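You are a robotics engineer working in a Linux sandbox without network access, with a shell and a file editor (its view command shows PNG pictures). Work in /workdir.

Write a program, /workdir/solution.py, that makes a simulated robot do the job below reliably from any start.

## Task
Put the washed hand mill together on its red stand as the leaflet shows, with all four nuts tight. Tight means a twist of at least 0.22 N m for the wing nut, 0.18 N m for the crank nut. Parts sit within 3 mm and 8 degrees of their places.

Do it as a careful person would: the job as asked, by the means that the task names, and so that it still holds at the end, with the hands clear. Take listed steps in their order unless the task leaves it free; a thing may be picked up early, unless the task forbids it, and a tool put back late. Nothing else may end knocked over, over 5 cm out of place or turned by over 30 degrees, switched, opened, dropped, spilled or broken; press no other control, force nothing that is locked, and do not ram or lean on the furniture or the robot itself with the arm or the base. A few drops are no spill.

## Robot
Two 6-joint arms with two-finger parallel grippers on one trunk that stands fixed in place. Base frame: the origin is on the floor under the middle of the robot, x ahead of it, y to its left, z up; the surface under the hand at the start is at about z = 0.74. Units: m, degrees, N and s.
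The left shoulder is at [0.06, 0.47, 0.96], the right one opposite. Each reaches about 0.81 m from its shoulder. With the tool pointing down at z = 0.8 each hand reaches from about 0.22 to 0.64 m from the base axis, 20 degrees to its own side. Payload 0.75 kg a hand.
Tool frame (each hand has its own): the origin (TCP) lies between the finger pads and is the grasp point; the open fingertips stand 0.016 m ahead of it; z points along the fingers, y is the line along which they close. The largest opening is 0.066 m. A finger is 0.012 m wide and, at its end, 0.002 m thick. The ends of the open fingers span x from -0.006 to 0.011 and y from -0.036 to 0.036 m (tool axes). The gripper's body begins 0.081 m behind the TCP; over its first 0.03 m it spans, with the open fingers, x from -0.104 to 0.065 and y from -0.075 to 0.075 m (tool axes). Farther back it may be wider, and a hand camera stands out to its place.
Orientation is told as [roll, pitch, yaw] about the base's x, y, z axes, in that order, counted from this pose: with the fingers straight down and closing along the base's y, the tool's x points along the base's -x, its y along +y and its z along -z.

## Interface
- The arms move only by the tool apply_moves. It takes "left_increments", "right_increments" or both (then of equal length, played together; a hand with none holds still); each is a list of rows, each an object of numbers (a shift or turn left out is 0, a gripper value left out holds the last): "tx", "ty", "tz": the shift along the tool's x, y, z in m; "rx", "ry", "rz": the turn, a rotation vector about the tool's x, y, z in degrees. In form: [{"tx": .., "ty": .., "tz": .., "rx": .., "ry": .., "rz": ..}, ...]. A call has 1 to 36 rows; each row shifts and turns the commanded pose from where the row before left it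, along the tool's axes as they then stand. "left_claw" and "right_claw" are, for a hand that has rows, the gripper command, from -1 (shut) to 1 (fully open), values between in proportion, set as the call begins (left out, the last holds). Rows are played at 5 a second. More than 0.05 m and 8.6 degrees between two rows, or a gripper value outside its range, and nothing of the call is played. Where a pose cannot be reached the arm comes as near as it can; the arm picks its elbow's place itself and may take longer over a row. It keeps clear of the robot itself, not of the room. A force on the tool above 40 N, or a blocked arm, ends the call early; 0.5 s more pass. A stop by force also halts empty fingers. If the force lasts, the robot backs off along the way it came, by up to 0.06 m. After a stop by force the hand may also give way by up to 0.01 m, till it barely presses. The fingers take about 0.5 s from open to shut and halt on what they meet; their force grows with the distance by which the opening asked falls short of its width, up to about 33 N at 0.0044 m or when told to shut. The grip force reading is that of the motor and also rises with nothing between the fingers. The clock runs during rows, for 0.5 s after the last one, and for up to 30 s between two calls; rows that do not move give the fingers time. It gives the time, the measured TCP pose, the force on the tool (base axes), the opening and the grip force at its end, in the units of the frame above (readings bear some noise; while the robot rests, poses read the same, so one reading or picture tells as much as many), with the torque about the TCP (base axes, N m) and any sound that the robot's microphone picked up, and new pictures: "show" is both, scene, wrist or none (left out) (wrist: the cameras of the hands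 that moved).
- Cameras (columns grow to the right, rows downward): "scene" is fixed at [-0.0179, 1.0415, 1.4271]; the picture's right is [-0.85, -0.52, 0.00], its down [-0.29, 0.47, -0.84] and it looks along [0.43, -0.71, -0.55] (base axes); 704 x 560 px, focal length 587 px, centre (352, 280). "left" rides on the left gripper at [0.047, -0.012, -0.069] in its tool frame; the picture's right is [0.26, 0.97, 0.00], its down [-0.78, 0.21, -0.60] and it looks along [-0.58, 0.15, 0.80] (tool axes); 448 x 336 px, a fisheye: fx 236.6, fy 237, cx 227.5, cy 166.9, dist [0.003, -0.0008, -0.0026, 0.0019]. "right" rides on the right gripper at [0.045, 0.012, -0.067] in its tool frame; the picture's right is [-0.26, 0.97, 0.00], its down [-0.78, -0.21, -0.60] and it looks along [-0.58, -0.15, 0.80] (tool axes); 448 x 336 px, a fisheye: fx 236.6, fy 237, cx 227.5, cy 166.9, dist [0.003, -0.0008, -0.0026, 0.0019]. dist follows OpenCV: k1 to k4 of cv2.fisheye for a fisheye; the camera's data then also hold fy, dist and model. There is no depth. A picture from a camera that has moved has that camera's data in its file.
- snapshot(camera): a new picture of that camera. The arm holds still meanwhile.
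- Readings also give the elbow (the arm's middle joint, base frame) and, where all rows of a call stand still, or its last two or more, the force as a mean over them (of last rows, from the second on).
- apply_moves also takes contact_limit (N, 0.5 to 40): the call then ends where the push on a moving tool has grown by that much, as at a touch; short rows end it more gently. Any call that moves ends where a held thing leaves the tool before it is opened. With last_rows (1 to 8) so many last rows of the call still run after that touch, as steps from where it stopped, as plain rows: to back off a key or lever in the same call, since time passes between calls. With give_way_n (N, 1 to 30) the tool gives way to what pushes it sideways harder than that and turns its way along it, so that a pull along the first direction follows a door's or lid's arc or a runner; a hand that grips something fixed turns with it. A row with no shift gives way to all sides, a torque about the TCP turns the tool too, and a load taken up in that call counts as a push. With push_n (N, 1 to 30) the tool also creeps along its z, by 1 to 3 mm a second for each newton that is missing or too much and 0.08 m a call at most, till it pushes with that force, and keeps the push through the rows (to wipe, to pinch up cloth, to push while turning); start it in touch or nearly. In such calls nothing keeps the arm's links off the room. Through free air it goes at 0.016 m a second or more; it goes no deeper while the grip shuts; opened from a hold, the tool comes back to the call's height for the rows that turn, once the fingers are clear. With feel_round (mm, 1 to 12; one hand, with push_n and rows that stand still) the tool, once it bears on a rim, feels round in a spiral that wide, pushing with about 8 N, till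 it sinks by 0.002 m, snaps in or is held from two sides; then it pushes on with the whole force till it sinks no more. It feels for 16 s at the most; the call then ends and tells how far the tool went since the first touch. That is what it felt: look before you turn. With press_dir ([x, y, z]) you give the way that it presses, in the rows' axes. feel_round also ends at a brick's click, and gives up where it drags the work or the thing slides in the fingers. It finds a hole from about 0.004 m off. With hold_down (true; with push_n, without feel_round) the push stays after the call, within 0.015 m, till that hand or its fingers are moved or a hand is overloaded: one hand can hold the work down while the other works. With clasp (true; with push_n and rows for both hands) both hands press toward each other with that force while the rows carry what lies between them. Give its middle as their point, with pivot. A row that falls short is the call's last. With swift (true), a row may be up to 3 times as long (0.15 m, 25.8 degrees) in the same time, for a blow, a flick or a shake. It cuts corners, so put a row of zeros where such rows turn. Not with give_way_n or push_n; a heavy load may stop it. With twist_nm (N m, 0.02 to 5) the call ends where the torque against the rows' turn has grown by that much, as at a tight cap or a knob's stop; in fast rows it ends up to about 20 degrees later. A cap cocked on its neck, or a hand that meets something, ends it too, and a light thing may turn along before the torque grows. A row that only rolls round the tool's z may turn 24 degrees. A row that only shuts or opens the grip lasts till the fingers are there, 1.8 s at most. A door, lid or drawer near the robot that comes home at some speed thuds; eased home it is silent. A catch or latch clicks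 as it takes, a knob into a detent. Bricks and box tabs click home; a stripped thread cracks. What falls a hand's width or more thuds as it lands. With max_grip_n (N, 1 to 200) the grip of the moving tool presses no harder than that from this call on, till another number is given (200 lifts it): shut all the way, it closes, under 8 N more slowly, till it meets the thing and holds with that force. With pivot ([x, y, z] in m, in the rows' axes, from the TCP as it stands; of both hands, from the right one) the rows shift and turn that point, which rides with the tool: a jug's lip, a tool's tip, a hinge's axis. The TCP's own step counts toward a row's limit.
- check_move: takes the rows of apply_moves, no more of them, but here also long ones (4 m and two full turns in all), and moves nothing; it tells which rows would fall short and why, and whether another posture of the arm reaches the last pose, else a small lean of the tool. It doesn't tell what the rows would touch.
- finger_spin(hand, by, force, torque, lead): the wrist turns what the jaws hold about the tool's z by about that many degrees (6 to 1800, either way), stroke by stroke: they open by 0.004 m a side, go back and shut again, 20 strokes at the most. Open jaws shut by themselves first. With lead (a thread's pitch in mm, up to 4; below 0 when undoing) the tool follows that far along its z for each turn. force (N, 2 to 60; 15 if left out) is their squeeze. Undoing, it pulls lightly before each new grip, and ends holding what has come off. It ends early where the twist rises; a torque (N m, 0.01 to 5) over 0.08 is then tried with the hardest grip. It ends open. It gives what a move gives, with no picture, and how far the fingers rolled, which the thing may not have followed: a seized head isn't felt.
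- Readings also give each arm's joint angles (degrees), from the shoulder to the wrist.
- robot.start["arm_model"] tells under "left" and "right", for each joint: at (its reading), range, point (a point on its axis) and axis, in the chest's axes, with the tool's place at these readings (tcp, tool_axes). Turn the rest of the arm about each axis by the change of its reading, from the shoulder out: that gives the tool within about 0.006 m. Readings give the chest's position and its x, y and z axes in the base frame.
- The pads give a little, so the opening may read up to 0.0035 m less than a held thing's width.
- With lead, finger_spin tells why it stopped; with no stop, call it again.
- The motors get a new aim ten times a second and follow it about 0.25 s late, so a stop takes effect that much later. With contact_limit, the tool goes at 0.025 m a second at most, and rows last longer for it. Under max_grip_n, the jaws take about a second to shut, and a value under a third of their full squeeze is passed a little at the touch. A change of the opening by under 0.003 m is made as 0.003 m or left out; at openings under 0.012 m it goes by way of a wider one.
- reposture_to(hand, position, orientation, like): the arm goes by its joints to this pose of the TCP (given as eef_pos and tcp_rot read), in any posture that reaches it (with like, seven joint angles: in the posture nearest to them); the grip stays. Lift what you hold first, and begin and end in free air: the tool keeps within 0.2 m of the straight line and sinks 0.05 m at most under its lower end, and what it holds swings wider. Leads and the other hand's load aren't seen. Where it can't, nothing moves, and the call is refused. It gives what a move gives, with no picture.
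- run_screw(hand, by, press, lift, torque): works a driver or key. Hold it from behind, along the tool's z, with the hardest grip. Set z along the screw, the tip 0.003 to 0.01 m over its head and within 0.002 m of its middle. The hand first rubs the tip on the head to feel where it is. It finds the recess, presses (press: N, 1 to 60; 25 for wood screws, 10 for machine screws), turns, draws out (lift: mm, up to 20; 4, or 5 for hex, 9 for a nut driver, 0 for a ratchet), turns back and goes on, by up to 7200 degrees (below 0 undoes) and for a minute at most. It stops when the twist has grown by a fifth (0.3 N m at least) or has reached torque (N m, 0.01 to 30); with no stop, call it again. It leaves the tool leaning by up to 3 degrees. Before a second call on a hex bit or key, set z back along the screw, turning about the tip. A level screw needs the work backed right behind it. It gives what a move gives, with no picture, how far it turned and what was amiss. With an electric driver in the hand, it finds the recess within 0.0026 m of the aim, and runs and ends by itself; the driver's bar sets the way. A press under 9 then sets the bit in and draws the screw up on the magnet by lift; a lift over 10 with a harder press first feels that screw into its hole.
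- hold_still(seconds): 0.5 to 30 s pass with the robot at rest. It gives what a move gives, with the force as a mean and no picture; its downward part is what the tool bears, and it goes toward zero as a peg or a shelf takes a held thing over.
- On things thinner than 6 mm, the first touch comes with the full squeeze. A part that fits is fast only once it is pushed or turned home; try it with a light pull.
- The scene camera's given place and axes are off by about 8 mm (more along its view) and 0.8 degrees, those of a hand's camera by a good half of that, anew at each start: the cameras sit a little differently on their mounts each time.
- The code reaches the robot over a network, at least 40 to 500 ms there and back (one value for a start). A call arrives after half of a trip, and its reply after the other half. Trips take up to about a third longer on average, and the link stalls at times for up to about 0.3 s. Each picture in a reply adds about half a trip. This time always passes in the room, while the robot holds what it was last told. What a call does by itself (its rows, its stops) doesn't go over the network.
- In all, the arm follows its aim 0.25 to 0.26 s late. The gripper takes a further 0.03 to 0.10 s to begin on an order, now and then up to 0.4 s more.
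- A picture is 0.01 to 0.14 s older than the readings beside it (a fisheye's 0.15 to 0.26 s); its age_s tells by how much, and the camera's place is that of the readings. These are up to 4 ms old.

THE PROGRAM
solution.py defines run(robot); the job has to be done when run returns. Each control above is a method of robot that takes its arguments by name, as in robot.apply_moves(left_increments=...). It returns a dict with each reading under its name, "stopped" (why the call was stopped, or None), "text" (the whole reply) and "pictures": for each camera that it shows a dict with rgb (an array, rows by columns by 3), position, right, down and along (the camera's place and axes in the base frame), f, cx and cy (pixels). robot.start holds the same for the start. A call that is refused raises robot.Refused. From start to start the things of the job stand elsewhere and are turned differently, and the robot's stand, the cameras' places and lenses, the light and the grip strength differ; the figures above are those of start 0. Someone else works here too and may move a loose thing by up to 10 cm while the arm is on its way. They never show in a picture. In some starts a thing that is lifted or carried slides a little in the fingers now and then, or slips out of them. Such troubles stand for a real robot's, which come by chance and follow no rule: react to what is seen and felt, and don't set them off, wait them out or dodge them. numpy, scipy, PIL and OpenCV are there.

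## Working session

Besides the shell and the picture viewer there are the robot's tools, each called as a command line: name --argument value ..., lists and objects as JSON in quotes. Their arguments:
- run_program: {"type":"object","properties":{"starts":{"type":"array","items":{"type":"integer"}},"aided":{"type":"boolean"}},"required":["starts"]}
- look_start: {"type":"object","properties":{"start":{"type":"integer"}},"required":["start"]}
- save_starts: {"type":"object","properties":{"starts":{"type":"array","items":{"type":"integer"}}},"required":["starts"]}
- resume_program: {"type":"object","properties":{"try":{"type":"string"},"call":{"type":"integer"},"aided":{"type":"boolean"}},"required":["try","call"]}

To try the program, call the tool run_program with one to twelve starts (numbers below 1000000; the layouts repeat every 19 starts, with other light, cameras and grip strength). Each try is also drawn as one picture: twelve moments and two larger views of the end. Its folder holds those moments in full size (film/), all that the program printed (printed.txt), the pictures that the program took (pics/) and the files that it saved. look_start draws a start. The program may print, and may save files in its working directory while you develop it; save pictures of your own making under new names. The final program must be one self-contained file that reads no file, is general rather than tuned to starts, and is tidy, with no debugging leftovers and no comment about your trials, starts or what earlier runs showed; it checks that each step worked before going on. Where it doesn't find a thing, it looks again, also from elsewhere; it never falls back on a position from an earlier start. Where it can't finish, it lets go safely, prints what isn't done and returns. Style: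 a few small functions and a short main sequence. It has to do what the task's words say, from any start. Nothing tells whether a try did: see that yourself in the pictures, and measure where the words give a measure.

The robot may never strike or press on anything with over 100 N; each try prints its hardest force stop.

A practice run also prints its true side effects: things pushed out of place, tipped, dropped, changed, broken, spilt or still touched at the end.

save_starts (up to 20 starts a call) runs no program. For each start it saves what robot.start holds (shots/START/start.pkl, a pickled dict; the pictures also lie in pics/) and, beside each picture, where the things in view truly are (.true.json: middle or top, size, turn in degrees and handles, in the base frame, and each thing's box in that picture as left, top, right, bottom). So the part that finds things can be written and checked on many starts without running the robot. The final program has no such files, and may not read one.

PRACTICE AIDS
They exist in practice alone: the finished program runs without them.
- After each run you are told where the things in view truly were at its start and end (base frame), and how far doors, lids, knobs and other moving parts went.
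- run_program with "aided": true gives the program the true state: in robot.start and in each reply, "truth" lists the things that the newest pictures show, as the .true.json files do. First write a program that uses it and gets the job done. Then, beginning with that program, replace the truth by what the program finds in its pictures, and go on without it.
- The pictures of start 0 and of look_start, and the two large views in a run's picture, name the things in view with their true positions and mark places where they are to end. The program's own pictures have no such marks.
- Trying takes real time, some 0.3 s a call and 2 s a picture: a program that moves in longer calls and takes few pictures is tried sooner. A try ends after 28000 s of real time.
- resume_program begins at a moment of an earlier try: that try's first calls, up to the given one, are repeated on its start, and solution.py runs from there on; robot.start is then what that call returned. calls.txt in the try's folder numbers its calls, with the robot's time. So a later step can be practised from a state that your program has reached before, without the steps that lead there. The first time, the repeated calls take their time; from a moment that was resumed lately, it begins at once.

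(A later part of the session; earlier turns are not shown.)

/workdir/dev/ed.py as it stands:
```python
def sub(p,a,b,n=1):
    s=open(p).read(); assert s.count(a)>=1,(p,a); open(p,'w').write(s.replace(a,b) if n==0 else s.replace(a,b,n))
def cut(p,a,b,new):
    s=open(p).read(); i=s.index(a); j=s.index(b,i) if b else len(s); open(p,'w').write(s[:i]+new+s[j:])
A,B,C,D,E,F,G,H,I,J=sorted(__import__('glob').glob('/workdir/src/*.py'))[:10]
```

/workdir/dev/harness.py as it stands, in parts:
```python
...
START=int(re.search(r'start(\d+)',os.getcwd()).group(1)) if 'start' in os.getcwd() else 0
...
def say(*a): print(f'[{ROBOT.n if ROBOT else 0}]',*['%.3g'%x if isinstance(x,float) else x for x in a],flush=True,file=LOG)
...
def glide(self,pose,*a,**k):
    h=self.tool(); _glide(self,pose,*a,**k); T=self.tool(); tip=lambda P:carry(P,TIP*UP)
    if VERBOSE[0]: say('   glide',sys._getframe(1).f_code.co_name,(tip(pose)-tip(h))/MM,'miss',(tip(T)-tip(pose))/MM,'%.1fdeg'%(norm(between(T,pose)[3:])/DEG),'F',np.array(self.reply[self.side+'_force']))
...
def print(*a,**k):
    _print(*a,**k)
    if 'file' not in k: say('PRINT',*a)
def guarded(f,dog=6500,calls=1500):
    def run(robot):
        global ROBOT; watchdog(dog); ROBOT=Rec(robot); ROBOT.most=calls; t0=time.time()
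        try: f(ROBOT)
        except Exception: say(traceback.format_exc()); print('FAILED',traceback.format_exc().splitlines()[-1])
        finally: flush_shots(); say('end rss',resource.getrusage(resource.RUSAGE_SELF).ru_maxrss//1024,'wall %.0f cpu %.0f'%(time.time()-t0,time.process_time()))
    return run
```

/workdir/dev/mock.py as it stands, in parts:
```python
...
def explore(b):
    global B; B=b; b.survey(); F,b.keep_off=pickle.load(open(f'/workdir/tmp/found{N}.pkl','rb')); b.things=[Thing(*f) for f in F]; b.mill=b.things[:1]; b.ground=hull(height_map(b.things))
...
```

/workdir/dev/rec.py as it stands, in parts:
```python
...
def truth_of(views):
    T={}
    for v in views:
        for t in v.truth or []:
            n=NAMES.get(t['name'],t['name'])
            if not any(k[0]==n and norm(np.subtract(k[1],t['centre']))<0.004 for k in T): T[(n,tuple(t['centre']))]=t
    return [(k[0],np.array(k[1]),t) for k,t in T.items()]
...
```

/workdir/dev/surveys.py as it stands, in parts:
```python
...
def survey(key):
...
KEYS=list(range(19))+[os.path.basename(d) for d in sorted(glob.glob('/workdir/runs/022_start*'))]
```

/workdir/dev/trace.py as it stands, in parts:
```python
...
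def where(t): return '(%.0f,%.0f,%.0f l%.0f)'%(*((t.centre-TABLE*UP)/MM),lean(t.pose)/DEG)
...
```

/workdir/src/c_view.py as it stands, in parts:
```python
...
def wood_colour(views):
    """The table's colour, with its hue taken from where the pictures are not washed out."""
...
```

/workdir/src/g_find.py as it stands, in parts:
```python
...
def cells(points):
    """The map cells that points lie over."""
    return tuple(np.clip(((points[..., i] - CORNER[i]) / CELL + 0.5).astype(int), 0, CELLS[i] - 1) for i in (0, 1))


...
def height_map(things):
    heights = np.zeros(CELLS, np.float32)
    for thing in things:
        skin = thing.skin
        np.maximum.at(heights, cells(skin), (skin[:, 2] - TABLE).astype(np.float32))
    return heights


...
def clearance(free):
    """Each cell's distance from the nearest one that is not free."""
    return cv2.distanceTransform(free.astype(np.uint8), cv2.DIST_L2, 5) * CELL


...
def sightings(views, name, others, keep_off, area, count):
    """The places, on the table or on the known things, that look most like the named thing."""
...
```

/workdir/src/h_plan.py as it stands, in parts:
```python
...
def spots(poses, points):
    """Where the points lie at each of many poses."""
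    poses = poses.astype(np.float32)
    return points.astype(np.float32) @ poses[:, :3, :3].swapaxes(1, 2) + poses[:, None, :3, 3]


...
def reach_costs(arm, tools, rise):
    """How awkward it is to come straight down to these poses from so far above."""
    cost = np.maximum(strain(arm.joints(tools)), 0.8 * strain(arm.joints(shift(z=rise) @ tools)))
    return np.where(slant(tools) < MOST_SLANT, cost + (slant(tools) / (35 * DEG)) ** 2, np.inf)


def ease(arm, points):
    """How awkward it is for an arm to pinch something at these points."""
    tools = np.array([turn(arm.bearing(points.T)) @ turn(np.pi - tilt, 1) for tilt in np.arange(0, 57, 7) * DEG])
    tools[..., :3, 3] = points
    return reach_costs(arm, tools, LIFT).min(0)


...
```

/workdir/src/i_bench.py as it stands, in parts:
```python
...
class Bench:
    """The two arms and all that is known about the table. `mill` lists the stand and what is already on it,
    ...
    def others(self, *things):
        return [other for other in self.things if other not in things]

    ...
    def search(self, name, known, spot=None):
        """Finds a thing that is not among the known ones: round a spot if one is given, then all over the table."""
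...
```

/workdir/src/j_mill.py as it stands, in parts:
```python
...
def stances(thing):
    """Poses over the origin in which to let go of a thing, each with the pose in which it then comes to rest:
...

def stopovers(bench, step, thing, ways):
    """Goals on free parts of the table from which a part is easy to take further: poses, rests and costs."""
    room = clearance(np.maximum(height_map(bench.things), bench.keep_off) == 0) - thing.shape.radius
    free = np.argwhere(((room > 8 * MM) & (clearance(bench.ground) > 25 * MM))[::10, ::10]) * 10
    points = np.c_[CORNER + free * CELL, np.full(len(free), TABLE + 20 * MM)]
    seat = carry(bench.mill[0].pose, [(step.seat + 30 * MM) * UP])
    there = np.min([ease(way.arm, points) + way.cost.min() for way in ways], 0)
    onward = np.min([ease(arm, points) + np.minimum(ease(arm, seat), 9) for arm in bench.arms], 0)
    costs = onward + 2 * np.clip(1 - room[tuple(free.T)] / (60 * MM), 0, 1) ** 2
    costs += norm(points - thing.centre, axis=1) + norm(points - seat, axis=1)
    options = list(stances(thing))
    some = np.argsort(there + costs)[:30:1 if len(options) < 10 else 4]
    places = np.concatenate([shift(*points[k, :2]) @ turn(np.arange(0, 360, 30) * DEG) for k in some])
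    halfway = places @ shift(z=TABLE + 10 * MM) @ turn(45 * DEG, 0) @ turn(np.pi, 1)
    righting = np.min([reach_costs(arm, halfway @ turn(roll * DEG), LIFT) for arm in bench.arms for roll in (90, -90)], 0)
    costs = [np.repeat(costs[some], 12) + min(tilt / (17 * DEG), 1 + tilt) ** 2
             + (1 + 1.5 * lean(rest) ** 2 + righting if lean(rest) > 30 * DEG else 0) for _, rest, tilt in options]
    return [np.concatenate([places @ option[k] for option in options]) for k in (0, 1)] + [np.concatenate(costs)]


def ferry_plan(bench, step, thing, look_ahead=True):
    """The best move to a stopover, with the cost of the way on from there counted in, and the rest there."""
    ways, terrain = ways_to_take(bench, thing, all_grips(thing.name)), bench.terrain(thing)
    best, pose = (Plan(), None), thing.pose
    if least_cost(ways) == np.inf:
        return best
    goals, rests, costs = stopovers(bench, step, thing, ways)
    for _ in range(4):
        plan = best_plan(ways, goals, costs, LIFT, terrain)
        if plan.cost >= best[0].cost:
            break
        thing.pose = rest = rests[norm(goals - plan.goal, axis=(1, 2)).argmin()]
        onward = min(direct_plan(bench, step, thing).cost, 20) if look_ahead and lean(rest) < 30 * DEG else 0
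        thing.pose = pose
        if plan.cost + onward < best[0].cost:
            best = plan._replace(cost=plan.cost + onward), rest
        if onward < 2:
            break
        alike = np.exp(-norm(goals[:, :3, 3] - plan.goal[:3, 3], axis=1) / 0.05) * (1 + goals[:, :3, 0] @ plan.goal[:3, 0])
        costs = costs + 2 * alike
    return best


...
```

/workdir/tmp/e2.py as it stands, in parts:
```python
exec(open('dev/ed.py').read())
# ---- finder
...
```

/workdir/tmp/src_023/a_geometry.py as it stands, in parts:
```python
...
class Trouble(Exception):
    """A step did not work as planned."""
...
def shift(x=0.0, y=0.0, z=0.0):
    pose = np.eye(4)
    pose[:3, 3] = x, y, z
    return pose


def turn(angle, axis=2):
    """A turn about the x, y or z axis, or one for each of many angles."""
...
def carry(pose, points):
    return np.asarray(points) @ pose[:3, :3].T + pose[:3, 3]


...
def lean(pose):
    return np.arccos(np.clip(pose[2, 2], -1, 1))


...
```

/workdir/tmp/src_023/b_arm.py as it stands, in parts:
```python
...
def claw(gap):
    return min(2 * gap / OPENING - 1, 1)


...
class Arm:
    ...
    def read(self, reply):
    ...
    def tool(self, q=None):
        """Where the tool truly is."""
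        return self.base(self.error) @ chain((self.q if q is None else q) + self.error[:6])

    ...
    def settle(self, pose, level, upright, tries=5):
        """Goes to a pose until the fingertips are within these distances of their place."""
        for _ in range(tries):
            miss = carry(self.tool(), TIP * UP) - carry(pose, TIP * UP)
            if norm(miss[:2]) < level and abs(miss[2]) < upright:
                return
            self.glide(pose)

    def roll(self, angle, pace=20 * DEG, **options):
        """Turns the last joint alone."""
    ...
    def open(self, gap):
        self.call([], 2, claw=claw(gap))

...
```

```bash
cd /workdir && cat > tmp/e3.py <<'EOF'
exec(open('dev/ed.py').read())
cut(J,'def stopovers','def ferry_plan','''def stopovers(bench, step, thing, ways):
    """Goals on free parts of the table from which a part is easy to take further: poses, rests and costs."""
    room = clearance((np.maximum(height_map(bench.things), bench.keep_off) == 0) & bench.table)
    free = np.argwhere((clearance(bench.ground) > 25 * MM)[::10, ::10]) * 10
    points = np.c_[CORNER + free * CELL, np.full(len(free), TABLE + 20 * MM)]
    seat = carry(bench.mill[0].pose, [(step.seat + 30 * MM) * UP])
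    there = np.min([ease(way.arm, points) + way.cost.min() for way in ways], 0)
    onward = np.min([ease(arm, points) + np.minimum(ease(arm, seat), 9) for arm in bench.arms], 0)
    spare = room[tuple(free.T)] - thing.shape.radius
    costs = onward + 2 * np.clip(1 - spare / (60 * MM), 0, 1) ** 2
    costs += norm(points - thing.centre, axis=1) + norm(points - seat, axis=1)
    options = list(stances(thing))
    some = np.argsort(there + costs + np.maximum(8 - spare / MM, 0))[:30:1 if len(options) < 10 else 4]
    places = np.concatenate([shift(*points[k, :2]) @ turn(np.arange(0, 360, 30) * DEG) for k in some])
    halfway = places @ shift(z=TABLE + 10 * MM) @ turn(45 * DEG, 0) @ turn(np.pi, 1)
    righting = np.min([reach_costs(arm, halfway @ turn(roll * DEG), LIFT) for arm in bench.arms for roll in (90, -90)], 0)
    costs = [np.repeat(costs[some], 12) + min(tilt / (17 * DEG), 1 + tilt) ** 2
             + (1 + 1.5 * lean(rest) ** 2 + righting if lean(rest) > 30 * DEG else 0) for _, rest, tilt in options]
    goals, rests = [np.concatenate([places @ option[k] for option in options]) for k in (0, 1)]
    skin = thing.shape.skin[::len(thing.shape.skin) // 150]
    return goals, rests, np.where(room[cells(spots(rests, skin))].min(1) > 8 * MM, np.concatenate(costs), np.inf)


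''')
EOF
python3 tmp/e3.py; export OMP_NUM_THREADS=1; (timeout 500 python3 tmp/p1.py 0 0 shaft sweeper > tmp/o0.txt 2>&1 & timeout 500 python3 tmp/p1.py 0 1 shaft sweeper > tmp/o1.txt 2>&1; wait); cat tmp/o0.txt tmp/o1.txt; cat dev/mock.py
```

```text
Traceback (most recent call last):
  File "/workdir/tmp/p1.py", line 11, in <module>
    try: make_ready(b,STEPS[i],t)
         ~~~~~~~~~~^^^^^^^^^^^^^^
  File "<string>", line 8, in w
  File "/workdir/src/j_mill.py", line 163, in make_ready
    detour, rest = ferry_plan(bench, step, thing) if cost > EASY else (Plan(), None)
                   ~~~~~~~~~~^^^^^^^^^^^^^^^^^^^^
  File "/workdir/src/j_mill.py", line 134, in ferry_plan
    goals, rests, costs = stopovers(bench, step, thing, ways)
                          ~~~~~~~~~^^^^^^^^^^^^^^^^^^^^^^^^^^
  File "/workdir/src/j_mill.py", line 107, in stopovers
    room = clearance((np.maximum(height_map(bench.things), bench.keep_off) == 0) & bench.table)
                     ~~~~~~~~~~~~~~~~~~~~~~~~~~~~~~~~~~~~~~~~~~~~~~~~~~~~~~~~~~~~^~~~~~~~~~~~~
TypeError: unsupported operand type(s) for &: 'bool' and 'NoneType'
sweeper 1 0 :  2s
Traceback (most recent call last):
  File "/workdir/tmp/p1.py", line 11, in <module>
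    try: make_ready(b,STEPS[i],t)
         ~~~~~~~~~~^^^^^^^^^^^^^^
  File "<string>", line 8, in w
  File "/workdir/src/j_mill.py", line 163, in make_ready
    detour, rest = ferry_plan(bench, step, thing) if cost > EASY else (Plan(), None)
                   ~~~~~~~~~~^^^^^^^^^^^^^^^^^^^^
  File "/workdir/src/j_mill.py", line 134, in ferry_plan
    goals, rests, costs = stopovers(bench, step, thing, ways)
                          ~~~~~~~~~^^^^^^^^^^^^^^^^^^^^^^^^^^
  File "/workdir/src/j_mill.py", line 107, in stopovers
    room = clearance((np.maximum(height_map(bench.things), bench.keep_off) == 0) & bench.table)
                     ~~~~~~~~~~~~~~~~~~~~~~~~~~~~~~~~~~~~~~~~~~~~~~~~~~~~~~~~~~~~^~~~~~~~~~~~~
TypeError: unsupported operand type(s) for &: 'bool' and 'NoneType'
shaft 1 100 :  1s
shaft 0 0 : L0.0 g0 t0/0 d0 1s
rss 163
Traceback (most recent call last):
  File "/workdir/tmp/p1.py", line 11, in <module>
    try: make_ready(b,STEPS[i],t)
         ~~~~~~~~~~^^^^^^^^^^^^^^
  File "<string>", line 8, in w
  File "/workdir/src/j_mill.py", line 163, in make_ready
    detour, rest = ferry_plan(bench, step, thing) if cost > EASY else (Plan(), None)
                   ~~~~~~~~~~^^^^^^^^^^^^^^^^^^^^
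  File "/workdir/src/j_mill.py", line 134, in ferry_plan
    goals, rests, costs = stopovers(bench, step, thing, ways)
                          ~~~~~~~~~^^^^^^^^^^^^^^^^^^^^^^^^^^
  File "/workdir/src/j_mill.py", line 107, in stopovers
    room = clearance((np.maximum(height_map(bench.things), bench.keep_off) == 0) & bench.table)
                     ~~~~~~~~~~~~~~~~~~~~~~~~~~~~~~~~~~~~~~~~~~~~~~~~~~~~~~~~~~~~^~~~~~~~~~~~~
TypeError: unsupported operand type(s) for &: 'bool' and 'NoneType'
shaft 1 0 :  1s
Traceback (most recent call last):
  File "/workdir/tmp/p1.py", line 11, in <module>
    try: make_ready(b,STEPS[i],t)
         ~~~~~~~~~~^^^^^^^^^^^^^^
  File "<string>", line 8, in w
  File "/workdir/src/j_mill.py", line 163, in make_ready
    detour, rest = ferry_plan(bench, step, thing) if cost > EASY else (Plan(), None)
                   ~~~~~~~~~~^^^^^^^^^^^^^^^^^^^^
  File "/workdir/src/j_mill.py", line 134, in ferry_plan
    goals, rests, costs = stopovers(bench, step, thing, ways)
                          ~~~~~~~~~^^^^^^^^^^^^^^^^^^^^^^^^^^
  File "/workdir/src/j_mill.py", line 107, in stopovers
    room = clearance((np.maximum(height_map(bench.things), bench.keep_off) == 0) & bench.table)
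                     ~~~~~~~~~~~~~~~~~~~~~~~~~~~~~~~~~~~~~~~~~~~~~~~~~~~~~~~~~~~~^~~~~~~~~~~~~
TypeError: unsupported operand type(s) for &: 'bool' and 'NoneType'
shaft 1 200 :  1s
rss 144
# runs the whole job on a kinematic mock with perfect sight
exec(open('/workdir/dev/rec.py').read()); load_src(globals())
import traceback,resource
V='-v' in sys.argv
def say(*a):
    s=' '.join(map(str,a))
    if V: print(s,flush=True)
    elif s.startswith('=='): print('|',s[11:14],end=' ')
    elif s.startswith('ready'): print(s.split(') ')[1].replace(' g0','').replace('slide ','d'),end=' ')
    elif s.startswith('ferry'): print('f(%s %s)'%(s[6:9],' '.join(s.split(') ')[1].split()[:2])),end=' ')
    elif s.startswith('range'): print('r'+s[6:],end=' ')
    elif s.startswith('wrench'): print('w'+s[7]+s.split()[-1],end=' ')
    elif 'twist' not in s: print('\n   ',s,end=' ')
exec(open('/workdir/dev/trace.py').read())
class Mock:
    Refused=ZeroDivisionError
    def __init__(s,n):
        s.start=pickle.load(open(f'/workdir/shots/{n}/start.pkl','rb'))
        s.A={h:Arm(s,h) for h in('left','right')}; s.P={h:chain(a.order) for h,a in s.A.items()}; s.n=s.pics=s.rows=0; s.gap={h:0.066 for h in s.A}; s.side={h:np.zeros(6) for h in s.A}
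    def apply_moves(s,**k):
        s.n+=1; r=dict(s.start,stopped=None,text=''); s.pics+='show' in k
        for h in s.P:
            rows=k.get(h+'_increments',[]); assert len(rows)<=36 and (rows or h+'_claw' not in k)
            for w in rows:
                v=rowvec(w); assert np.isfinite(v).all() and norm(v[:3])<=0.05 and (norm(v[3:])<=8.6*DEG or norm(v[3:5])<1e-6 and abs(v[5])<=24*DEG),v
                s.P[h]=s.P[h]@motion(v); s.rows+=1
            if h+'_claw' in k: assert -1<=k[h+'_claw']<=1; s.gap[h]=(k[h+'_claw']+1)*0.033
            q=unchain(s.P[h]); q=q-lead(q-lead(q)); assert np.isfinite(q).all(),'nan order'
            T=s.A[h].shoulder@chain(q); r[h+'_eef_pos']=T[:3,3]; r[h+'_tcp_rot']=Rotation.from_matrix((T@turn(np.pi,1))[:3,:3]).as_euler('xyz',degrees=True)
            q=np.degrees(q); q[[0,3,5]]*=-s.A[h].outward; r[h+'_joint angles']=np.insert(q,2,0); r[h+'_finger_gap']=s.gap[h]
        if k.get('twist_nm')==0.15 and len(rows:=k.get('left_increments') or k['right_increments'])>3 and abs(rows[0]['rz'])<7.1:
            s.slow=getattr(s,'slow',0)+1
            if s.slow%3==0: r['stopped']='twist'
        return r
_lead=lead; lead=lambda q,side=0:_lead(q)
def shut(a,g): a.call([],3,claw=claw(g.width)); return True
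Arm.shut=shut; Arm.twist=lambda a:1.0
class View:
    def __init__(s,a): s.q=a.q; s.arm=a
fit=lambda *a,**k:(np.eye(4),0.7); weigh=lambda *a:0.7
def best_turn(t,v,o,d,*a):
    if t.name=='crank': t.pose=shift(*t.pose[:3,3])@turn(heading(B.mill[0].pose)+CRANK_HEADING+(0 if getattr(t,'k',0) else 2.5)); t.k=1
feel_tight_=feel_tight; feel_tight=lambda *a:feel_tight_(*a) or True
def height_over_seat(b,s,t):
    if s.offset(b.mill,t)[0]>5*MM: return np.inf
    assert len(b.close_up(t.name,t.centre))==2; return s.offset(b.mill,t)[1]
def explore(b):
    global B; B=b; b.survey(); F,b.keep_off=pickle.load(open(f'/workdir/tmp/found{N}.pkl','rb')); b.things=[Thing(*f) for f in F]; b.mill=b.things[:1]; b.ground=hull(height_map(b.things))
Bench.explore=explore
Bench.search=lambda b,name,known,spot=None:Thing(name,shift(0.416,-0.124,TABLE))
for N in [int(a) for a in sys.argv[1:] if a.isdigit()]:
    t0=time.time(); m=Mock(N); print('start',N,end=': ')
    try: run(m)
    except Exception: traceback.print_exc()
    print('    calls',m.n,'pics',m.pics,'rows',m.rows,'%.0fs'%(time.time()-t0),'rss',resource.getrusage(resource.RUSAGE_SELF).ru_maxrss//1024,flush=True)
```

```bash
cd /workdir && sed -i 's/b.ground=hull(height_map(b.things))$/b.ground=hull(height_map(b.things)); b.table=cv2.dilate(b.ground.astype(np.uint8),disc(10))>0/' dev/mock.py; export OMP_NUM_THREADS=1; (timeout 500 python3 tmp/p1.py 0 0 shaft sweeper > tmp/o0.txt 2>&1 & timeout 500 python3 tmp/p1.py 0 1 shaft sweeper > tmp/o1.txt 2>&1; wait); tail -n 12 tmp/o0.txt tmp/o1.txt
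```

```text
==> tmp/o0.txt <==
sweeper 1 0 : L20.1 g0 t12/12 -> (l180) | L16.4 g3 t52/70 -> (l0) | L2.4 g0 t24/24 d20 36s
shaft 1 100 : L10.2 g3 t2/2 -> (l94) | L10.0 g3 t2/2 -> (l94) | L5.2 g2 t38/56 d0 9s
shaft 0 0 : L0.0 g0 t0/0 d0 1s
rss 165

==> tmp/o1.txt <==
shaft 1 0 : L4.3 g2 t46/48 d0 1s
shaft 1 200 : L10.6 g3 t6/6 -> (l94) | L10.0 g3 t2/2 -> (l94) | L5.2 g2 t38/56 d0 9s
rss 146
```

```bash
cd /workdir && cat > tmp/s1.py <<'EOF'
import glob,re,numpy as np
tot=0
for f in sorted(glob.glob('runs/02[23]_*/say.txt')):
    L=open(f).read().splitlines(); run=[]
    for i,l in enumerate(L+['']):
        m=re.search(r'glide settle \[.*?\] miss \[(.*?)\].*F \[(.*?)\]',l)
        if m: run.append((np.array(m.group(1).split(),float),np.array(m.group(2).split(),float)))
        else:
            if run:
                tot+=1
                if sum(np.linalg.norm(r[0])>2.8 for r in run)>=1: print(f[5:17],L[i-1].split()[0],' '.join('(%.1f,%.1f|%.0f)'%(np.linalg.norm(r[0][:2]),r[0][2],r[1][2]) for r in run),'->',l[6:50])
            run=[]
print(tot)
EOF
python3 tmp/s1.py | tail -n 50
```

```text
023_start138 [702] (1.8,2.5|1) (0.4,-0.1|1) ->    shut 16.8 of 17.5 True
023_start138 [749] (2.5,1.8|-3) (1.3,-0.8|-0) -> nut 106.0 j5 -64 gap 21.3
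023_start138 [755] (3.3,4.8|-1) (0.4,-1.7|1) -> nut 105.3 j5 -65 gap 21.1
023_start138 [839] (2.0,2.8|0) (1.6,1.7|-1) (0.7,-0.6|0) ->    shut 25.4 of 26.0 True
023_start139 [49] (2.7,-3.2|1) (1.8,3.5|-1) (3.2,-5.0|0) (0.6,0.1|-0) ->   glide take [0.4 -0.5 -9.3] miss [1.6 -2.4 
023_start139 [75] (2.4,-3.3|0) (1.3,1.5|1) ->   glide take [-1.1 -0.7 -15.1] miss [0.5 1.5
023_start140 [90] (0.8,-2.9|1) ->   glide take [0.7 -0.3 -48.5] miss [-1.7 0.5
023_start140 [328] (4.5,4.2|0) (3.1,-2.0|1) (1.8,2.7|-2) (2.2,-1.3|1) (1.2,-0.4|1) ->    glide take [0.2 -1.2 -10.6] miss [0.0 0.7
023_start140 [425] (2.7,3.3|1) (0.9,0.6|0) ->    glide take [0.7 0.6 -17.1] miss [-0.4 0.1
023_start140 [444] (2.2,-2.3|0) (0.5,-0.8|-2) ->    glide take [0.1 0.5 -22.7] miss [0.9 -1.0
023_start140 [678] (2.7,2.5|-0) (0.3,-0.8|1) ->    shut 16.6 of 17.5 True
023_start140 [788] (2.9,-0.9|1) (2.3,-1.8|-2) (1.5,-0.4|1) (0.5,-1.0|0) ->    glide take [0.1 -0.5 -9.6] miss [1.4 -0.8
023_start140 [936] (0.4,-3.0|0) (0.4,0.1|-0) ->    shut 30.7 of 31.4 True
023_start142 [257] (2.7,-3.1|1) (0.2,-0.2|-2) ->    glide take [0.1 0.2 -10.7] miss [-0.6 -0.
023_start142 [328] (5.6,6.5|24) (5.6,6.1|24) (5.9,6.0|26) (6.0,5.7|30) (6.1,5.7|27) ->    shut 9.9 of 38.6 False
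023_start142 [339] (2.6,-1.6|1) (1.4,-0.7|-1) ->    glide take [-0.9 1.1 -15.7] miss [1.6 -1.
023_start144 [47] (2.3,-2.9|0) (1.6,-1.8|-3) (0.6,-1.5|-2) ->   glide take [-0.3 0.5 -7.7] miss [-1.1 -0.7
023_start144 [332] (2.5,-1.4|1) (1.0,0.3|-2) ->    glide take [0.9 0.5 -18.8] miss [-1.4 0.4
023_start144 [367] (1.8,2.7|0) (1.4,1.9|0) ->    glide take [-0.5 1.3 -20.4] miss [-1.0 1.
023_start144 [370] (2.5,-2.0|1) (1.3,0.7|-0) ->    shut 23.2 of 23.4 True
023_start144 [574] (1.7,-4.7|-0) (1.6,1.6|-2) (0.8,0.8|-0) ->    shut 22.4 of 23.4 True
023_start144 [701] (1.4,-0.6|-1) (1.9,2.7|-1) (0.6,0.1|1) ->    shut 23.2 of 23.4 True
023_start144 [773] (1.7,2.4|-1) (0.8,1.1|-1) ->    glide take [-0.8 -0.2 -19.6] miss [-0.4 0
023_start147 [87] (1.2,8.3|-1) (0.9,-4.2|-0) (0.8,0.2|-1) ->   glide take [-0.6 -0.5 -82.0] miss [-0.4 1.
023_start147 [119] (4.1,-5.4|1) (1.4,-1.4|2) (1.4,1.7|-2) (1.6,-2.7|-1) (0.9,2.6|-1) ->    shut 31.0 of 32.0 True
023_start147 [217] (2.1,-2.0|2) (0.6,-0.3|2) ->    glide take [-0.5 -0.4 -7.5] miss [-0.3 -0
023_start147 [238] (2.5,-1.4|1) (0.9,-0.2|-2) ->    glide take [-0.8 0.3 -19.3] miss [-0.1 0.
023_start147 [369] (2.3,-1.6|0) (1.2,0.8|-1) ->    glide take [-1.0 0.6 -11.9] miss [0.5 -0.
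023_start147 [469] (3.0,-4.1|-0) (0.8,2.4|-0) (0.4,2.1|1) (0.7,2.1|1) (1.7,1.9|-1) -> nut 109.4 j5 -22 gap 20.9
023_start147 [537] (2.0,-3.2|-1) (2.5,2.7|-1) (0.8,-0.1|-1) -> nut 102.3 j5 -7 gap 20.9
023_start147 [723] (0.9,2.7|-1) (0.5,-0.4|0) -> nut 108.9 j5 -61 gap 21.2
023_start147 [750] (1.9,-2.5|-1) (0.8,-2.2|-2) (0.7,-1.4|-3) -> nut 105.0 j5 -58 gap 20.9
023_start147 [835] (3.0,1.9|1) (0.9,0.5|-2) ->    shut 30.6 of 31.4 True
023_start147 [919] (1.9,-2.6|-1) (1.0,-0.9|-1) ->    shut 30.2 of 31.4 True
023_start148 [332] (2.7,1.4|1) (2.6,-0.8|-1) (3.0,3.5|0) (1.4,-1.4|-1) ->    glide take [-0.4 1.3 -8.5] miss [0.4 -1.1
023_start148 [467] (0.9,3.4|-1) (0.3,-2.4|1) (0.1,-1.8|-1) (1.3,0.2|-0) -> nut 108.3 j5 -60 gap 21.3
023_start148 [482] (1.3,3.2|-1) (0.7,-0.5|0) -> nut 106.4 j5 -58 gap 21.0
023_start148 [489] (1.4,3.2|0) (1.9,-3.3|-1) (0.5,-0.9|-1) -> nut 105.8 j5 -60 gap 20.6
023_start148 [505] (1.1,3.1|2) (0.6,-0.5|-0) -> nut 104.0 j5 -54 gap 21.0
023_start150 [49] (1.9,-1.2|1) (5.3,7.0|-2) (1.7,-3.5|-1) (0.6,1.2|-2) ->   glide take [-0.6 0.0 -12.1] miss [-0.5 2.3
023_start150 [54] (1.5,1.4|-1) (1.4,-3.4|-0) (0.4,-1.3|1) (0.3,-0.4|-2) ->   shut 32.9 of 34.0 True
023_start150 [82] (3.2,-2.9|1) (3.0,3.7|-0) (2.1,-2.3|0) (1.5,1.2|-2) ->   glide take [-1.5 0.2 -18.3] miss [-0.3 2.8
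023_start150 [172] (3.1,-4.7|2) (0.5,1.2|-2) ->    glide take [0.5 -0.1 -11.9] miss [-1.5 1.
023_start150 [316] (2.9,-1.7|1) (0.2,-0.0|-2) ->    glide take [0.0 -0.2 -18.1] miss [-1.6 1.
023_start150 [856] (3.0,1.4|2) (0.4,0.2|-1) ->    glide take [0.2 0.3 -18.5] miss [-0.4 0.4
023_start151 [45] (1.7,2.3|1) (1.3,0.5|1) ->   glide take [-1.1 0.6 -11.5] miss [-0.6 0.5
023_start151 [98] (1.1,2.7|1) ->   glide take [-0.8 0.7 -13.4] miss [0.9 0.3 
023_start151 [213] (2.2,2.5|1) (0.9,1.0|1) ->    glide take [-0.9 0.2 -19.4] miss [0.6 0.5
023_start151 [643] (1.5,1.0|1) (2.0,2.1|-2) (1.0,0.1|-2) ->    glide take [-0.1 1.0 -14.2] miss [-1.4 -0
1293
```

```bash
cd /workdir && cat > tmp/e3.py <<'EOF'
exec(open('dev/ed.py').read())
sub(B,'''                return
            self.glide(pose)
''','''                return
            if miss[2] > 3 * MM and self.reply[self.side + '_force'][2] > 14:
                self.doubt = 3.5
                raise Trouble(f'the {self.side} hand has come down on something')
            self.glide(pose)
''')
EOF
python3 tmp/e3.py; cat dev/surveys.py tmp/d6.py; cat dev/rec.py | head -70
```

```text
# survey(key) -> arms, views, things(name,pose) ; keys: 0..18 or run dir names
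exec(open('/workdir/dev/rec.py').read()); load_src(globals())
import re
def firstlog(path,n):
    out=[]
    for name in sorted(glob.glob(path+'*')):
        f=open(name,'rb')
        try:
            while len(out)<n: out.append(pickle.load(f))
        except EOFError: pass
    return out
def survey(key):
    if isinstance(key,int):
        arms,views=cal_of(key); return list(arms.values()),views,[Thing(*f) for f in pickle.load(open(f'/workdir/tmp/found{key}.pkl','rb'))[0]]
    d=f'/workdir/runs/{key}'; ck=min(int(re.findall(r'ck_(\d+)',f)[0]) for f in glob.glob(d+'/ck_*.pkl')); st=pickle.load(open(f'{d}/ck_{ck}.pkl','rb'))
    n=int(re.match(r'\[(\d+)',open(d+'/say.txt').readline()).group(1)); L=firstlog(d+'/log.pkl',n+1); rb=Fake(L[0][2]); arms=[Arm(rb,'right'),Arm(rb,'left')]; views=[]
    for a,x in zip(arms,st['arms']): a.__dict__.update(x)
    for e in L[1:]:
        for a in arms:
            if a.side in (e[2].get('pictures') or {}): a.read(e[2]); v=View(a); v.truth=e[2].get('truth'); views.append(v)
    first=[tuple(map(float,m)) for m in re.findall(r'thing .*\((-?\d+),(-?\d+),(-?\d+) l',open(d+'/say.txt').read())]
    things=[t for t in (Thing(*t) for t in st['things']) if min(norm((t.centre-TABLE*UP)/MM-f) for f in first)<4]
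    return arms,views,things
KEYS=list(range(19))+[os.path.basename(d) for d in sorted(glob.glob('/workdir/runs/022_start*'))]
exec(open('/workdir/dev/surveys.py').read())
np.set_printoptions(precision=2,suppress=True,linewidth=220)
for key in KEYS[int(sys.argv[1])::2]:
    t0=time.time(); arms,views,things=survey(key); b=Bench(arms[0].robot); b.arms=sorted(arms,key=lambda a:a.side!='right'); b.survey=lambda:views
    def calibrate(arms,views):
        for a in arms: a.wood=wood_colour([v for v in views if v.arm is a])
    b.explore()
    want={s.name for s in STEPS}; miss={k:sum(s.name==k for s in STEPS)-sum(t.name==k for t in b.things) for k in want}
    T=truth_of(views); off=[]
    for t in b.things:
        c=[norm((x[1]-t.centre)[:2]) for x in T if x[0]==t.name]
        if c and min(c)>0.02 and t.name!='crank': off.append(t.name)
    print(key,'missing',{k:v for k,v in miss.items() if v},'off',off,'%.0fs'%(time.time()-t0),flush=True)
# development helpers: loads the modules, logs replies, watchdog
sys_=__import__("sys"); sys_.path.insert(0,"/workdir/dev")
import glob,pickle,signal,time,sys,os
def load_src(g,upto='z'):
    for f in sorted(glob.glob('/workdir/src/*.py')):
        if os.path.basename(f)[0]<=upto: exec(compile(open(f).read(),f,'exec'),g)
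def watchdog(sec):
    def _dog(*a): raise RuntimeError('watchdog')
    signal.signal(signal.SIGALRM,_dog); signal.alarm(sec)
class Rec:
    def __init__(s,robot,name='log.pkl'):
        s.robot=robot; s.start=robot.start; s.Refused=robot.Refused; s.f=open(name,'wb'); s.n=0; s.note(('start',{},robot.start)); s.truth=robot.start.get('truth')
    def note(s,x):
        if s.f.tell()>35e6: s.part=s.__dict__.get('part',0)+1; s.f=open('log.pkl%02d'%s.part,'wb')
        pickle.dump(x,s.f); s.f.flush()
    def __getattr__(s,n):
        def f(**k):
            if s.n>=s.__dict__.get('most',9999): raise RuntimeError('too many calls')
            r=getattr(s.robot,n)(**k); s.n+=1; s.note((n,k,dict(r))); s.last=r
            return r
        return f
def readlog(path):
    out=[]
    for name in sorted(glob.glob(path+'*')):
        f=open(name,'rb')
        try:
            while True: out.append(pickle.load(f))
        except EOFError: pass
    return out
class Fake:
    def __init__(s,start): s.start=start; s.Refused=ValueError
def rowvec(w): return np.array([w.get(a,0) for a in('tx','ty','tz')]+[w.get(a,0)*DEG for a in('rx','ry','rz')])
def survey_of(path):
    L=readlog(path); rb=Fake(L[0][2]); arms={s:Arm(rb,s) for s in('left','right')}; views=[]
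    for k,e in enumerate(L):
        if e[0]=='view': a=arms[e[1]]; a.read(L[k-1][2]); v=View(a); v.truth=L[k-1][2].get('truth'); views.append(v)
    return arms,views
def rundir(n): return glob.glob(f'/workdir/runs/00[89]_start{n}')[0]
def cal_of(n):
    arms,views=survey_of(rundir(n)+'/log.pkl'); E=pickle.load(open(rundir(n)+'/err.pkl','rb'))
    for s,a in arms.items(): a.error=E[s]; a.wood=wood_colour([v for v in views if v.arm is a])
    for v in views: v.pose=v.arm.camera(v.q,v.arm.error)
    return arms,views
from util import sheet,save,plots
NAMES={'flanged bush':'bush','mill shaft':'shaft','meal sweeper':'sweeper','round grinding plate':'round plate','feed auger':'auger','guard ring':'guard','three-eared grinding plate':'eared plate','brass spacer':'spacer','rubber buffer':'buffer','mill hopper':'hopper','mill crank':'crank','wing nut':'wing nut'}
def truth_of(views):
    T={}
    for v in views:
        for t in v.truth or []:
            n=NAMES.get(t['name'],t['name'])
            if not any(k[0]==n and norm(np.subtract(k[1],t['centre']))<0.004 for k in T): T[(n,tuple(t['centre']))]=t
    return [(k[0],np.array(k[1]),t) for k,t in T.items()]
def draw(v,things,size=300,others=(),c=None,rad=None,dot=14):
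    c=things[0].centre if c is None else c; rad=rad or things[0].shape.radius*1.25; u=v.project(c); s=size/(2*rad/norm(c-v.eye)*237)
    M=np.array([[s,0,size/2-u[0]*s],[0,s,size/2-u[1]*s]]); im=cv2.warpAffine(v.rgb,M,(size,size),flags=cv2.INTER_CUBIC)
    for k,t in enumerate(things):
        P=visible_edges([t],v,[o for o in [*things,*others] if o is not t])[0]
        for x in (v.project(P)-u)*s+size/2: cv2.circle(im,(int(x[0]*16),int(x[1]*16)),dot,[(0,255,255),(255,0,255),(0,255,0)][k%3],-1,cv2.LINE_AA,4)
    return im
def label(im,t): cv2.putText(im,str(t),(3,13),0,0.45,(0,0,0),3,cv2.LINE_AA); cv2.putText(im,str(t),(3,13),0,0.45,(255,255,255),1,cv2.LINE_AA); return im
```

```bash
cd /workdir && cat > tmp/d7.py <<'EOF'
exec(open('/workdir/dev/surveys.py').read())
np.set_printoptions(precision=2,suppress=True,linewidth=220)
for key in KEYS[int(sys.argv[1])::int(sys.argv[2])]:
    t0=time.time(); arms,views,things=survey(key); b=Bench(arms[0].robot); b.arms=sorted(arms,key=lambda a:a.side!='right'); b.survey=lambda:views
    def calibrate(arms,views):
        for a in arms: a.wood=wood_colour([v for v in views if v.arm is a])
    b.explore()
    want={s.name for s in STEPS}; miss={k:sum(s.name==k for s in STEPS)-sum(t.name==k for t in b.things) for k in want}
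    T=truth_of(views); off=[]
    for t in b.things:
        c=[norm((x[1]-t.centre)[:2]) for x in T if x[0]==t.name]
        if c and min(c)>0.02 and t.name!='crank': off.append(t.name)
    t1=time.time(); ranks=[]; area=(clearance(b.table)>10*MM)&(b.keep_off<20*MM)
    for t in b.things:
        if t.name in('bush','buffer','wing nut','auger','round plate','sweeper'):
            P=sightings(views,t.name,b.others(t),b.keep_off,area,12); d=[norm((p-t.centre)[:2]) for p in P]
            r=next((i for i,x in enumerate(d) if x<t.shape.radius+0.003),99)
            if r>1: ranks.append(f'{t.name[:5]}:{r}')
    print(key,'missing',{k:v for k,v in miss.items() if v},'off',off,'table x %.2f..%.2f y %.2f..%.2f'%(X[b.table].min(),X[b.table].max(),Y[b.table].min(),Y[b.table].max()),*ranks,'%.0fs %.0fs'%(t1-t0,time.time()-t1),flush=True)
EOF
export OMP_NUM_THREADS=1; (timeout 560 python3 tmp/d7.py 0 4 > tmp/o0.txt 2>&1 & timeout 560 python3 tmp/d7.py 3 4 > tmp/o1.txt 2>&1; wait); tail -n 12 tmp/o0.txt tmp/o1.txt
```

```text
==> tmp/o0.txt <==
0 missing {} off ['wing nut', 'wing nut'] table x 0.24..0.94 y -0.56..0.92 32s 67s
4 missing {} off ['wing nut', 'eared plate'] table x 0.22..0.94 y -0.51..0.92 63s 67s
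8 missing {} off ['wing nut', 'wing nut'] table x 0.22..0.94 y -0.53..0.92 42s 71s
12 missing {} off ['wing nut'] table x 0.13..0.94 y -0.50..0.98 32s 69s
16 missing {} off ['eared plate', 'wing nut', 'wing nut'] table x 0.19..0.94 y -0.61..0.92 34s 69s

==> tmp/o1.txt <==
3 missing {} off ['wing nut', 'wing nut', 'eared plate'] table x 0.21..0.94 y -0.47..0.99 45s 67s
7 missing {'wing nut': 1, 'buffer': 1} off ['wing nut', 'eared plate'] table x 0.23..0.94 y -0.48..0.98 50s 54s
11 missing {} off ['wing nut', 'eared plate', 'wing nut'] table x 0.17..0.94 y -0.49..0.92 58s 69s
15 missing {} off ['wing nut', 'eared plate', 'wing nut'] table x 0.20..0.94 y -0.59..0.91 39s 68s
```

```bash
cd /workdir && export OMP_NUM_THREADS=1; (timeout 570 python3 dev/mock.py 18 9 3 > tmp/o0.txt 2>&1 & timeout 570 python3 dev/mock.py 17 2 12 > tmp/o1.txt 2>&1; wait); tail -n 20 tmp/o0.txt tmp/o1.txt | cut -c1-1200; grep -h "left the tool" runs/022_*/say.txt | head -3 | cut -c1-250
```

```text
==> tmp/o0.txt <==
start 18: | bus L0.4 t8/8 d4 | sha L0.8 t16/16 d0 f(cra L4.8 g1) | swe L2.6 t24/24 d16 | rou L1.3 t24/24 d0 | aug f(aug R1.3 g1) L0.4 t16/16 d0 | gua L1.9 t16/16 d16 | spa L0.2 t8/8 d0 | spa f(spa R0.6 g0) L0.1 t0/0 d0 | spa L1.0 t24/24 d0 | ear L1.0 t24/24 d0 | buf f(buf R0.9 g0) L0.3 t0/0 d4 | buf f(buf R1.0 g0) L0.3 t0/0 d4 | buf L1.2 t24/24 d0 | win f(win R4.9 g1) L0.5 t0/0 d0 r335 wl0 | win f(win L5.9 g1) L0.5 t0/0 d0 r335 wl0 | win f(win L5.2 g1) L0.4 t8/8 d0 r335 wl0 | hop L0.8 t21/22 d0 | cra f(cra R1.1 g0) L0.5 t16/16 d0 | cra L0.0 t0/0 d0 r335 wl0 wl0 The mill is put together and its four nuts are tight.
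    calls 902 pics 298 rows 7738 149s rss 168
start 9: | bus R0.5 t8/8 d4 | sha R0.3 t8/8 d0 | swe R3.8 t40/40 d4 | rou R1.3 t24/24 d0 | aug R0.5 t16/16 d0 | gua L2.6 t24/24 d16 | spa R2.1 t24/24 d0 | spa R0.8 t16/16 d0 | spa R0.1 t8/8 d0 | ear L1.6 t24/24 d0 | buf R1.7 t16/16 d2 | buf R0.9 t16/16 d2 | buf R0.7 t16/16 d2 | win f(win L6.8 g1) R2.3 t24/24 d0 r25 wr20 | win f(win L8.0 g2) f(win L5.1 g1) R0.9 t16/16 d0 r55 wl0 | win f(win R7.2 g1) f(win R4.4 g1) R0.5 t8/8 d0 r305 wr0 | hop L0.8 t22/22 d0 | cra R0.5 t16/16 d0 | cra R0.5 t16/16 d0 r135 wr8 wr8 The mill is put together and its four nuts are tight.
    calls 836 pics 274 rows 7429 156s rss 173
start 3: | bus L4.1 t11/64 d6 | sha L0.1 t8/8 d0 | swe L2.5 t24/24 d20 | rou L1.4 t24/24 d0 | aug L0.5 t16/16 d0 | gua L1.9 t16/16 d16 | spa L0.0 t0/0 d0 | spa L0.1 t0/0 d0 | spa L0.1 t8/8 d0 | ear L1.0 t24/24 d0 | buf L0.3 t0/0 d4 | buf L0.7 t16/16 d2 | buf f(buf R2.8 g0) L0.4 t8/8 d4 | win f(win L4.9 g1) L0.4 t8/8 d0 r335 wl0 | win f(win L4.4 g1) L0.4 t8/8 d0 r335 wl0 | win f(win L9.9 g2) f(win L4.2 g1) L0.5 t0/0 d0 r335 wl0 | hop L0.8 t22/22 d0 | cra f(cra R4.3 g1) L1.9 t32/32 d0 | cra L0.0 t0/0 d0 r335 wl0 wl0 The mill is put together and its four nuts are tight.
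    calls 849 pics 280 rows 7027 162s rss 174

==> tmp/o1.txt <==
start 17: f(win L8.8 g2) | bus L0.4 t8/8 d4 | sha L2.3 g1 t32/32 d0 | swe L2.7 t24/24 d16 | rou L1.4 t24/24 d0 | aug L2.4 t26/26 d0 | gua L1.9 t16/16 d16 | spa L0.6 t8/8 d0 | spa L0.0 t0/0 d0 | spa L0.1 t8/8 d0 | ear L1.0 t24/24 d0 | buf f(buf R1.0 g0) L0.4 t8/8 d4 | buf L0.4 t8/8 d4 | buf L1.2 t24/24 d4 | win f(win L4.2 g1) L0.5 t8/8 d0 r110 wl1 | win f(win L5.5 g1) L0.6 t0/0 d0 r330 wl0 | win f(win L10.2 g2) f(win L4.2 g1) L0.4 t8/8 d0 r340 wl0 | hop L0.8 t21/22 d0 | cra f(cra R3.1 g0) L0.1 t0/0 d0 | cra L0.0 t0/0 d0 r330 wl0 wl0 The mill is put together and its four nuts are tight.
    calls 862 pics 286 rows 7385 114s rss 168
start 2: | bus L0.7 t16/16 d2 | sha L0.8 t16/16 d0 | swe f(swe R4.9 g0) L2.6 t24/24 d16 | rou L1.3 t24/24 d0 | aug L0.4 t16/16 d0 | gua L1.8 t16/16 d16 | spa L0.0 t0/0 d0 | spa L0.1 t8/8 d0 | spa L0.0 t0/0 d0 | ear L1.0 t24/24 d0 | buf L0.3 t0/0 d4 | buf L0.7 t16/16 d0 | buf f(buf R0.8 g0) L0.3 t0/0 d4 | win f(win L5.3 g1) L0.4 t8/8 d0 r335 wl0 | win f(win R5.0 g1) L0.4 t0/0 d0 r335 wl0 | win f(win L4.3 g1) L0.4 t0/0 d0 r335 wl0 | hop L0.8 t21/22 d0 | cra f(cra R1.4 g0) L0.0 t0/0 d0 | cra L0.5 t16/16 d0 r335 wl0 wl0 The mill is put together and its four nuts are tight.
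    calls 853 pics 280 rows 7331 142s rss 175
start 12: | bus L0.4 t8/8 d4 | sha L0.6 t16/16 d0 | swe f(swe R4.1 g0) L2.6 t24/24 d16 | rou L1.4 t24/24 d0 | aug L0.4 t16/16 d0 | gua L1.9 t16/16 d16 | spa L0.5 t16/16 d0 | spa L0.0 t0/0 d0 | spa L0.1 t0/0 d0 | ear L1.0 t24/24 d0 | buf f(buf R1.5 g0) L0.7 t16/16 d4 | buf f(buf R1.3 g0) L0.6 t8/8 d2 | buf L0.3 t0/0 d4 | win f(win L8.1 g2) f(win L5.6 g1) L0.4 t8/8 d0 r335 wl0 | win f(win L5.4 g1) L0.4 t0/0 d0 r335 wl0 | win f(win R4.5 g1) L0.5 t8/8 d0 r340 wl0 | hop L0.8 t22/22 d0 | cra f(cra R2.3 g0) L1.2 t24/24 d0 | cra L0.1 t8/8 d0 r330 wl0 wl0 The mill is put together and its four nuts are tight.
    calls 890 pics 292 rows 7521 164s rss 175
[95] !! call Trouble the left arm was stopped (stopped in row 8 (left hand): the held thing left the tool; the commanded pose is now the measured one)
[95] PRINT Starting over, as the left arm was stopped (stopped in row 8 (left hand): the held thing left the tool; the commanded pose is now the measured one).
[52] !! call Trouble the left arm was stopped (stopped in row 8 (left hand): the held thing left the tool; the commanded pose is now the measured one)
```

```bash
cd /workdir && for f in runs/02[123]_*/say.txt; do grep -n "!! call.*left the tool\|!! see_load\|!! take.*slipped\|!! .*slipped" $f | cut -d: -f1 | while read n; do echo -n "${f:5:12} "; sed -n "1,${n}p" $f | grep "shut\|== install\|glide\|load" | tail -n 4 | awk '{printf "%s%s %s %s; ",$1,$2,$3,($2=="glide"?$6:"")}'; sed -n "${n}p" $f | sed 's/.*stopped in \(row [0-9]*\).*/\1/' | cut -c1-60; done; done
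```

```text
021_start104 [94]shut 31.0 ; [95]load sweeper ; [96]glide withdraw 30.0]; [97]load sweeper ; row 4
021_start105 [103]shut 31.2 ; [104]load sweeper ; [105]glide withdraw 30.0]; [106]load sweeper ; row 5
021_start95/ [434]shut 37.6 ; [435]load wing ; [436]glide withdraw 30.0]; [437]load wing ; row 6
021_start97/ [93]shut 31.1 ; [94]load sweeper ; [95]glide withdraw 30.0]; [96]load sweeper ; row 10
021_start99/ [68]glide settle 0.3]; [69]glide take -23.8]; [70]shut 31.8 ; [71]load bush ; row 10
022_start118 [91]load bush ; [92]glide withdraw 30.0]; [93]glide withdraw 3.7]; [94]load bush ; row 8
022_start126 [48]glide settle 1.6]; [49]glide settle 1.4]; [50]shut 32.7 ; [51]load bush ; row 8
022_start127 [570]glide take -24.9]; [571]glide settle -2.7]; [572]shut 16.8 ; [573]load wing ; row 11
022_start128 [569]shut 37.5 ; [570]load wing ; [571]glide withdraw 30.0]; [572]load wing ; row 36
022_start128 [941]shut 37.5 ; [942]load wing ; [943]glide withdraw 30.0]; [944]load wing ; row 6
022_start128 [997]shut 37.5 ; [998]load wing ; [999]glide withdraw 30.0]; [1000]load wing ; row 9
022_start129 [49]load bush ; [50]glide withdraw 30.0]; [51]glide withdraw 3.9]; [52]load bush ; row 3
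022_start129 [75]shut 32.0 ; [76]load bush ; [77]glide withdraw 30.0]; [78]load bush ; row 4
022_start131 [471]glide settle 2.1]; [476]glide settle -3.7]; [481]glide settle 2.6]; [486]glide settle -4.7]; row 1
022_start131 [481]glide settle 2.6]; [486]glide settle -4.7]; [499]glide settle -2.4]; [500]glide settle 2.9]; row 1
023_start136 [812]load bush ; [814]load bush ; [815]glide set_down -22.5]; [816]glide set_down -4.6]; row 3
023_start144 [188]shut 23.2 ; [189]load bush ; [190]glide withdraw 30.0]; [191]load bush ; row 10
023_start144 [454]glide withdraw 30.0]; [459]glide take -19.1]; [460]shut 22.4 ; [461]load bush ; row 10
023_start144 [497]shut 23.2 ; [498]load bush ; [499]glide withdraw 30.0]; [500]load bush ; row 15
023_start144 [662]shut 23.2 ; [663]load bush ; [664]glide withdraw 30.0]; [665]load bush ; row 13
023_start144 [827]shut 22.7 ; [828]load bush ; [829]glide withdraw 30.0]; [830]load bush ; row 6
```

```bash
cd /workdir && cat > dev/slips.py <<'EOF'
# emulated slip-outs (the fingers open for a moment while carrying) to practise the recovery; SLIPS = [(name, nth carry)]
_call=Arm.call; CARRIES={}; RNG=np.random.default_rng(START)
def call(self,orders,*a,**k):
    f=sys._getframe(2)
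    if self.load and f.f_code.co_name=='move' and len(orders)>3:
        n=CARRIES[self.load.name]=CARRIES.get(self.load.name,0)+1
        if (self.load.name,n) in SLIPS:
            r=int(RNG.integers(2,min(len(orders),18))); _call(self,orders[:r]); S=carry(self.tool()@inv(self.hold),self.load.shape.skin)
            say('DROP',self.load.name,'row',r,'of',len(orders),'fall %.0f'%((S[:,2].min()-TABLE)/MM),S.mean(0)[:2]/MM)
            _call(self,[],3,claw=claw(max(self.gap+8*MM,14*MM))); _call(self,[],3,claw=-1); raise Trouble('the held thing left the tool (forced)')
    return _call(self,orders,*a,**k)
Arm.call=call
EOF
cat > solution.py <<'EOF'
exec(open('/workdir/dev/harness.py').read())
SLIPS={152:[('bush',1),('crank nut',1)],153:[('shaft',1),('buffer',2)],154:[('sweeper',1),('wing nut',2)],155:[('spacer',2),('hopper',1)],
158:[('sweeper',1),('crank',1)],160:[('shaft',1),('eared plate',1)],162:[('bush',1),('guard',1)],163:[('auger',1),('wing nut',3)],164:[('round plate',1),('wing nut',5)],170:[('wing nut',4)]}.get(START,[])
exec(open('/workdir/dev/slips.py').read())
run=guarded(run,dog=8000,calls=1600)
EOF
cat tmp/h2.py
```

```text
exec(open('/workdir/dev/harness.py').read())
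src=open('/workdir/dev/mock.py').read(); exec(src[src.index('class Mock'):src.index('_lead=lead')])
_am=Mock.apply_moves
def am(s,**k):
    r=_am(s,**k)
    for h in s.P:
        p=dict(r['pictures'][h]); T=s.A[h].shoulder@chain((q:=unchain(s.P[h]))-lead(q-lead(q)))@s.A[h].mount; p.update(position=T[:3,3],right=T[:3,0],down=T[:3,1],along=T[:3,2]); r['pictures']={**r['pictures'],h:p}
    return r
Mock.apply_moves=am; _lead=lead; lead=lambda q,side=0:_lead(q)
def explore(b):
    F,b.keep_off=pickle.load(open('/workdir/tmp/found0.pkl','rb')); b.things=[Thing(*f) for f in F]; b.mill=b.things[:1]; b.ground=hull(height_map(b.things))
    for a in b.arms: a.wood=np.zeros(3)
Bench.explore=explore
_f0=_fit
def _fit(*a): _f0(*a); return np.eye(4),0.7
colour_share=lambda *a:1
def shut(a,g): a.call([],3,claw=claw(g.width)); return True
Arm.shut=shut; _t=Arm.twist; Arm.twist=lambda a:_t(a)+1
_ft=feel_tight; feel_tight=lambda *a:_ft(*a) or True
guarded(run,500)(Mock(0))
```

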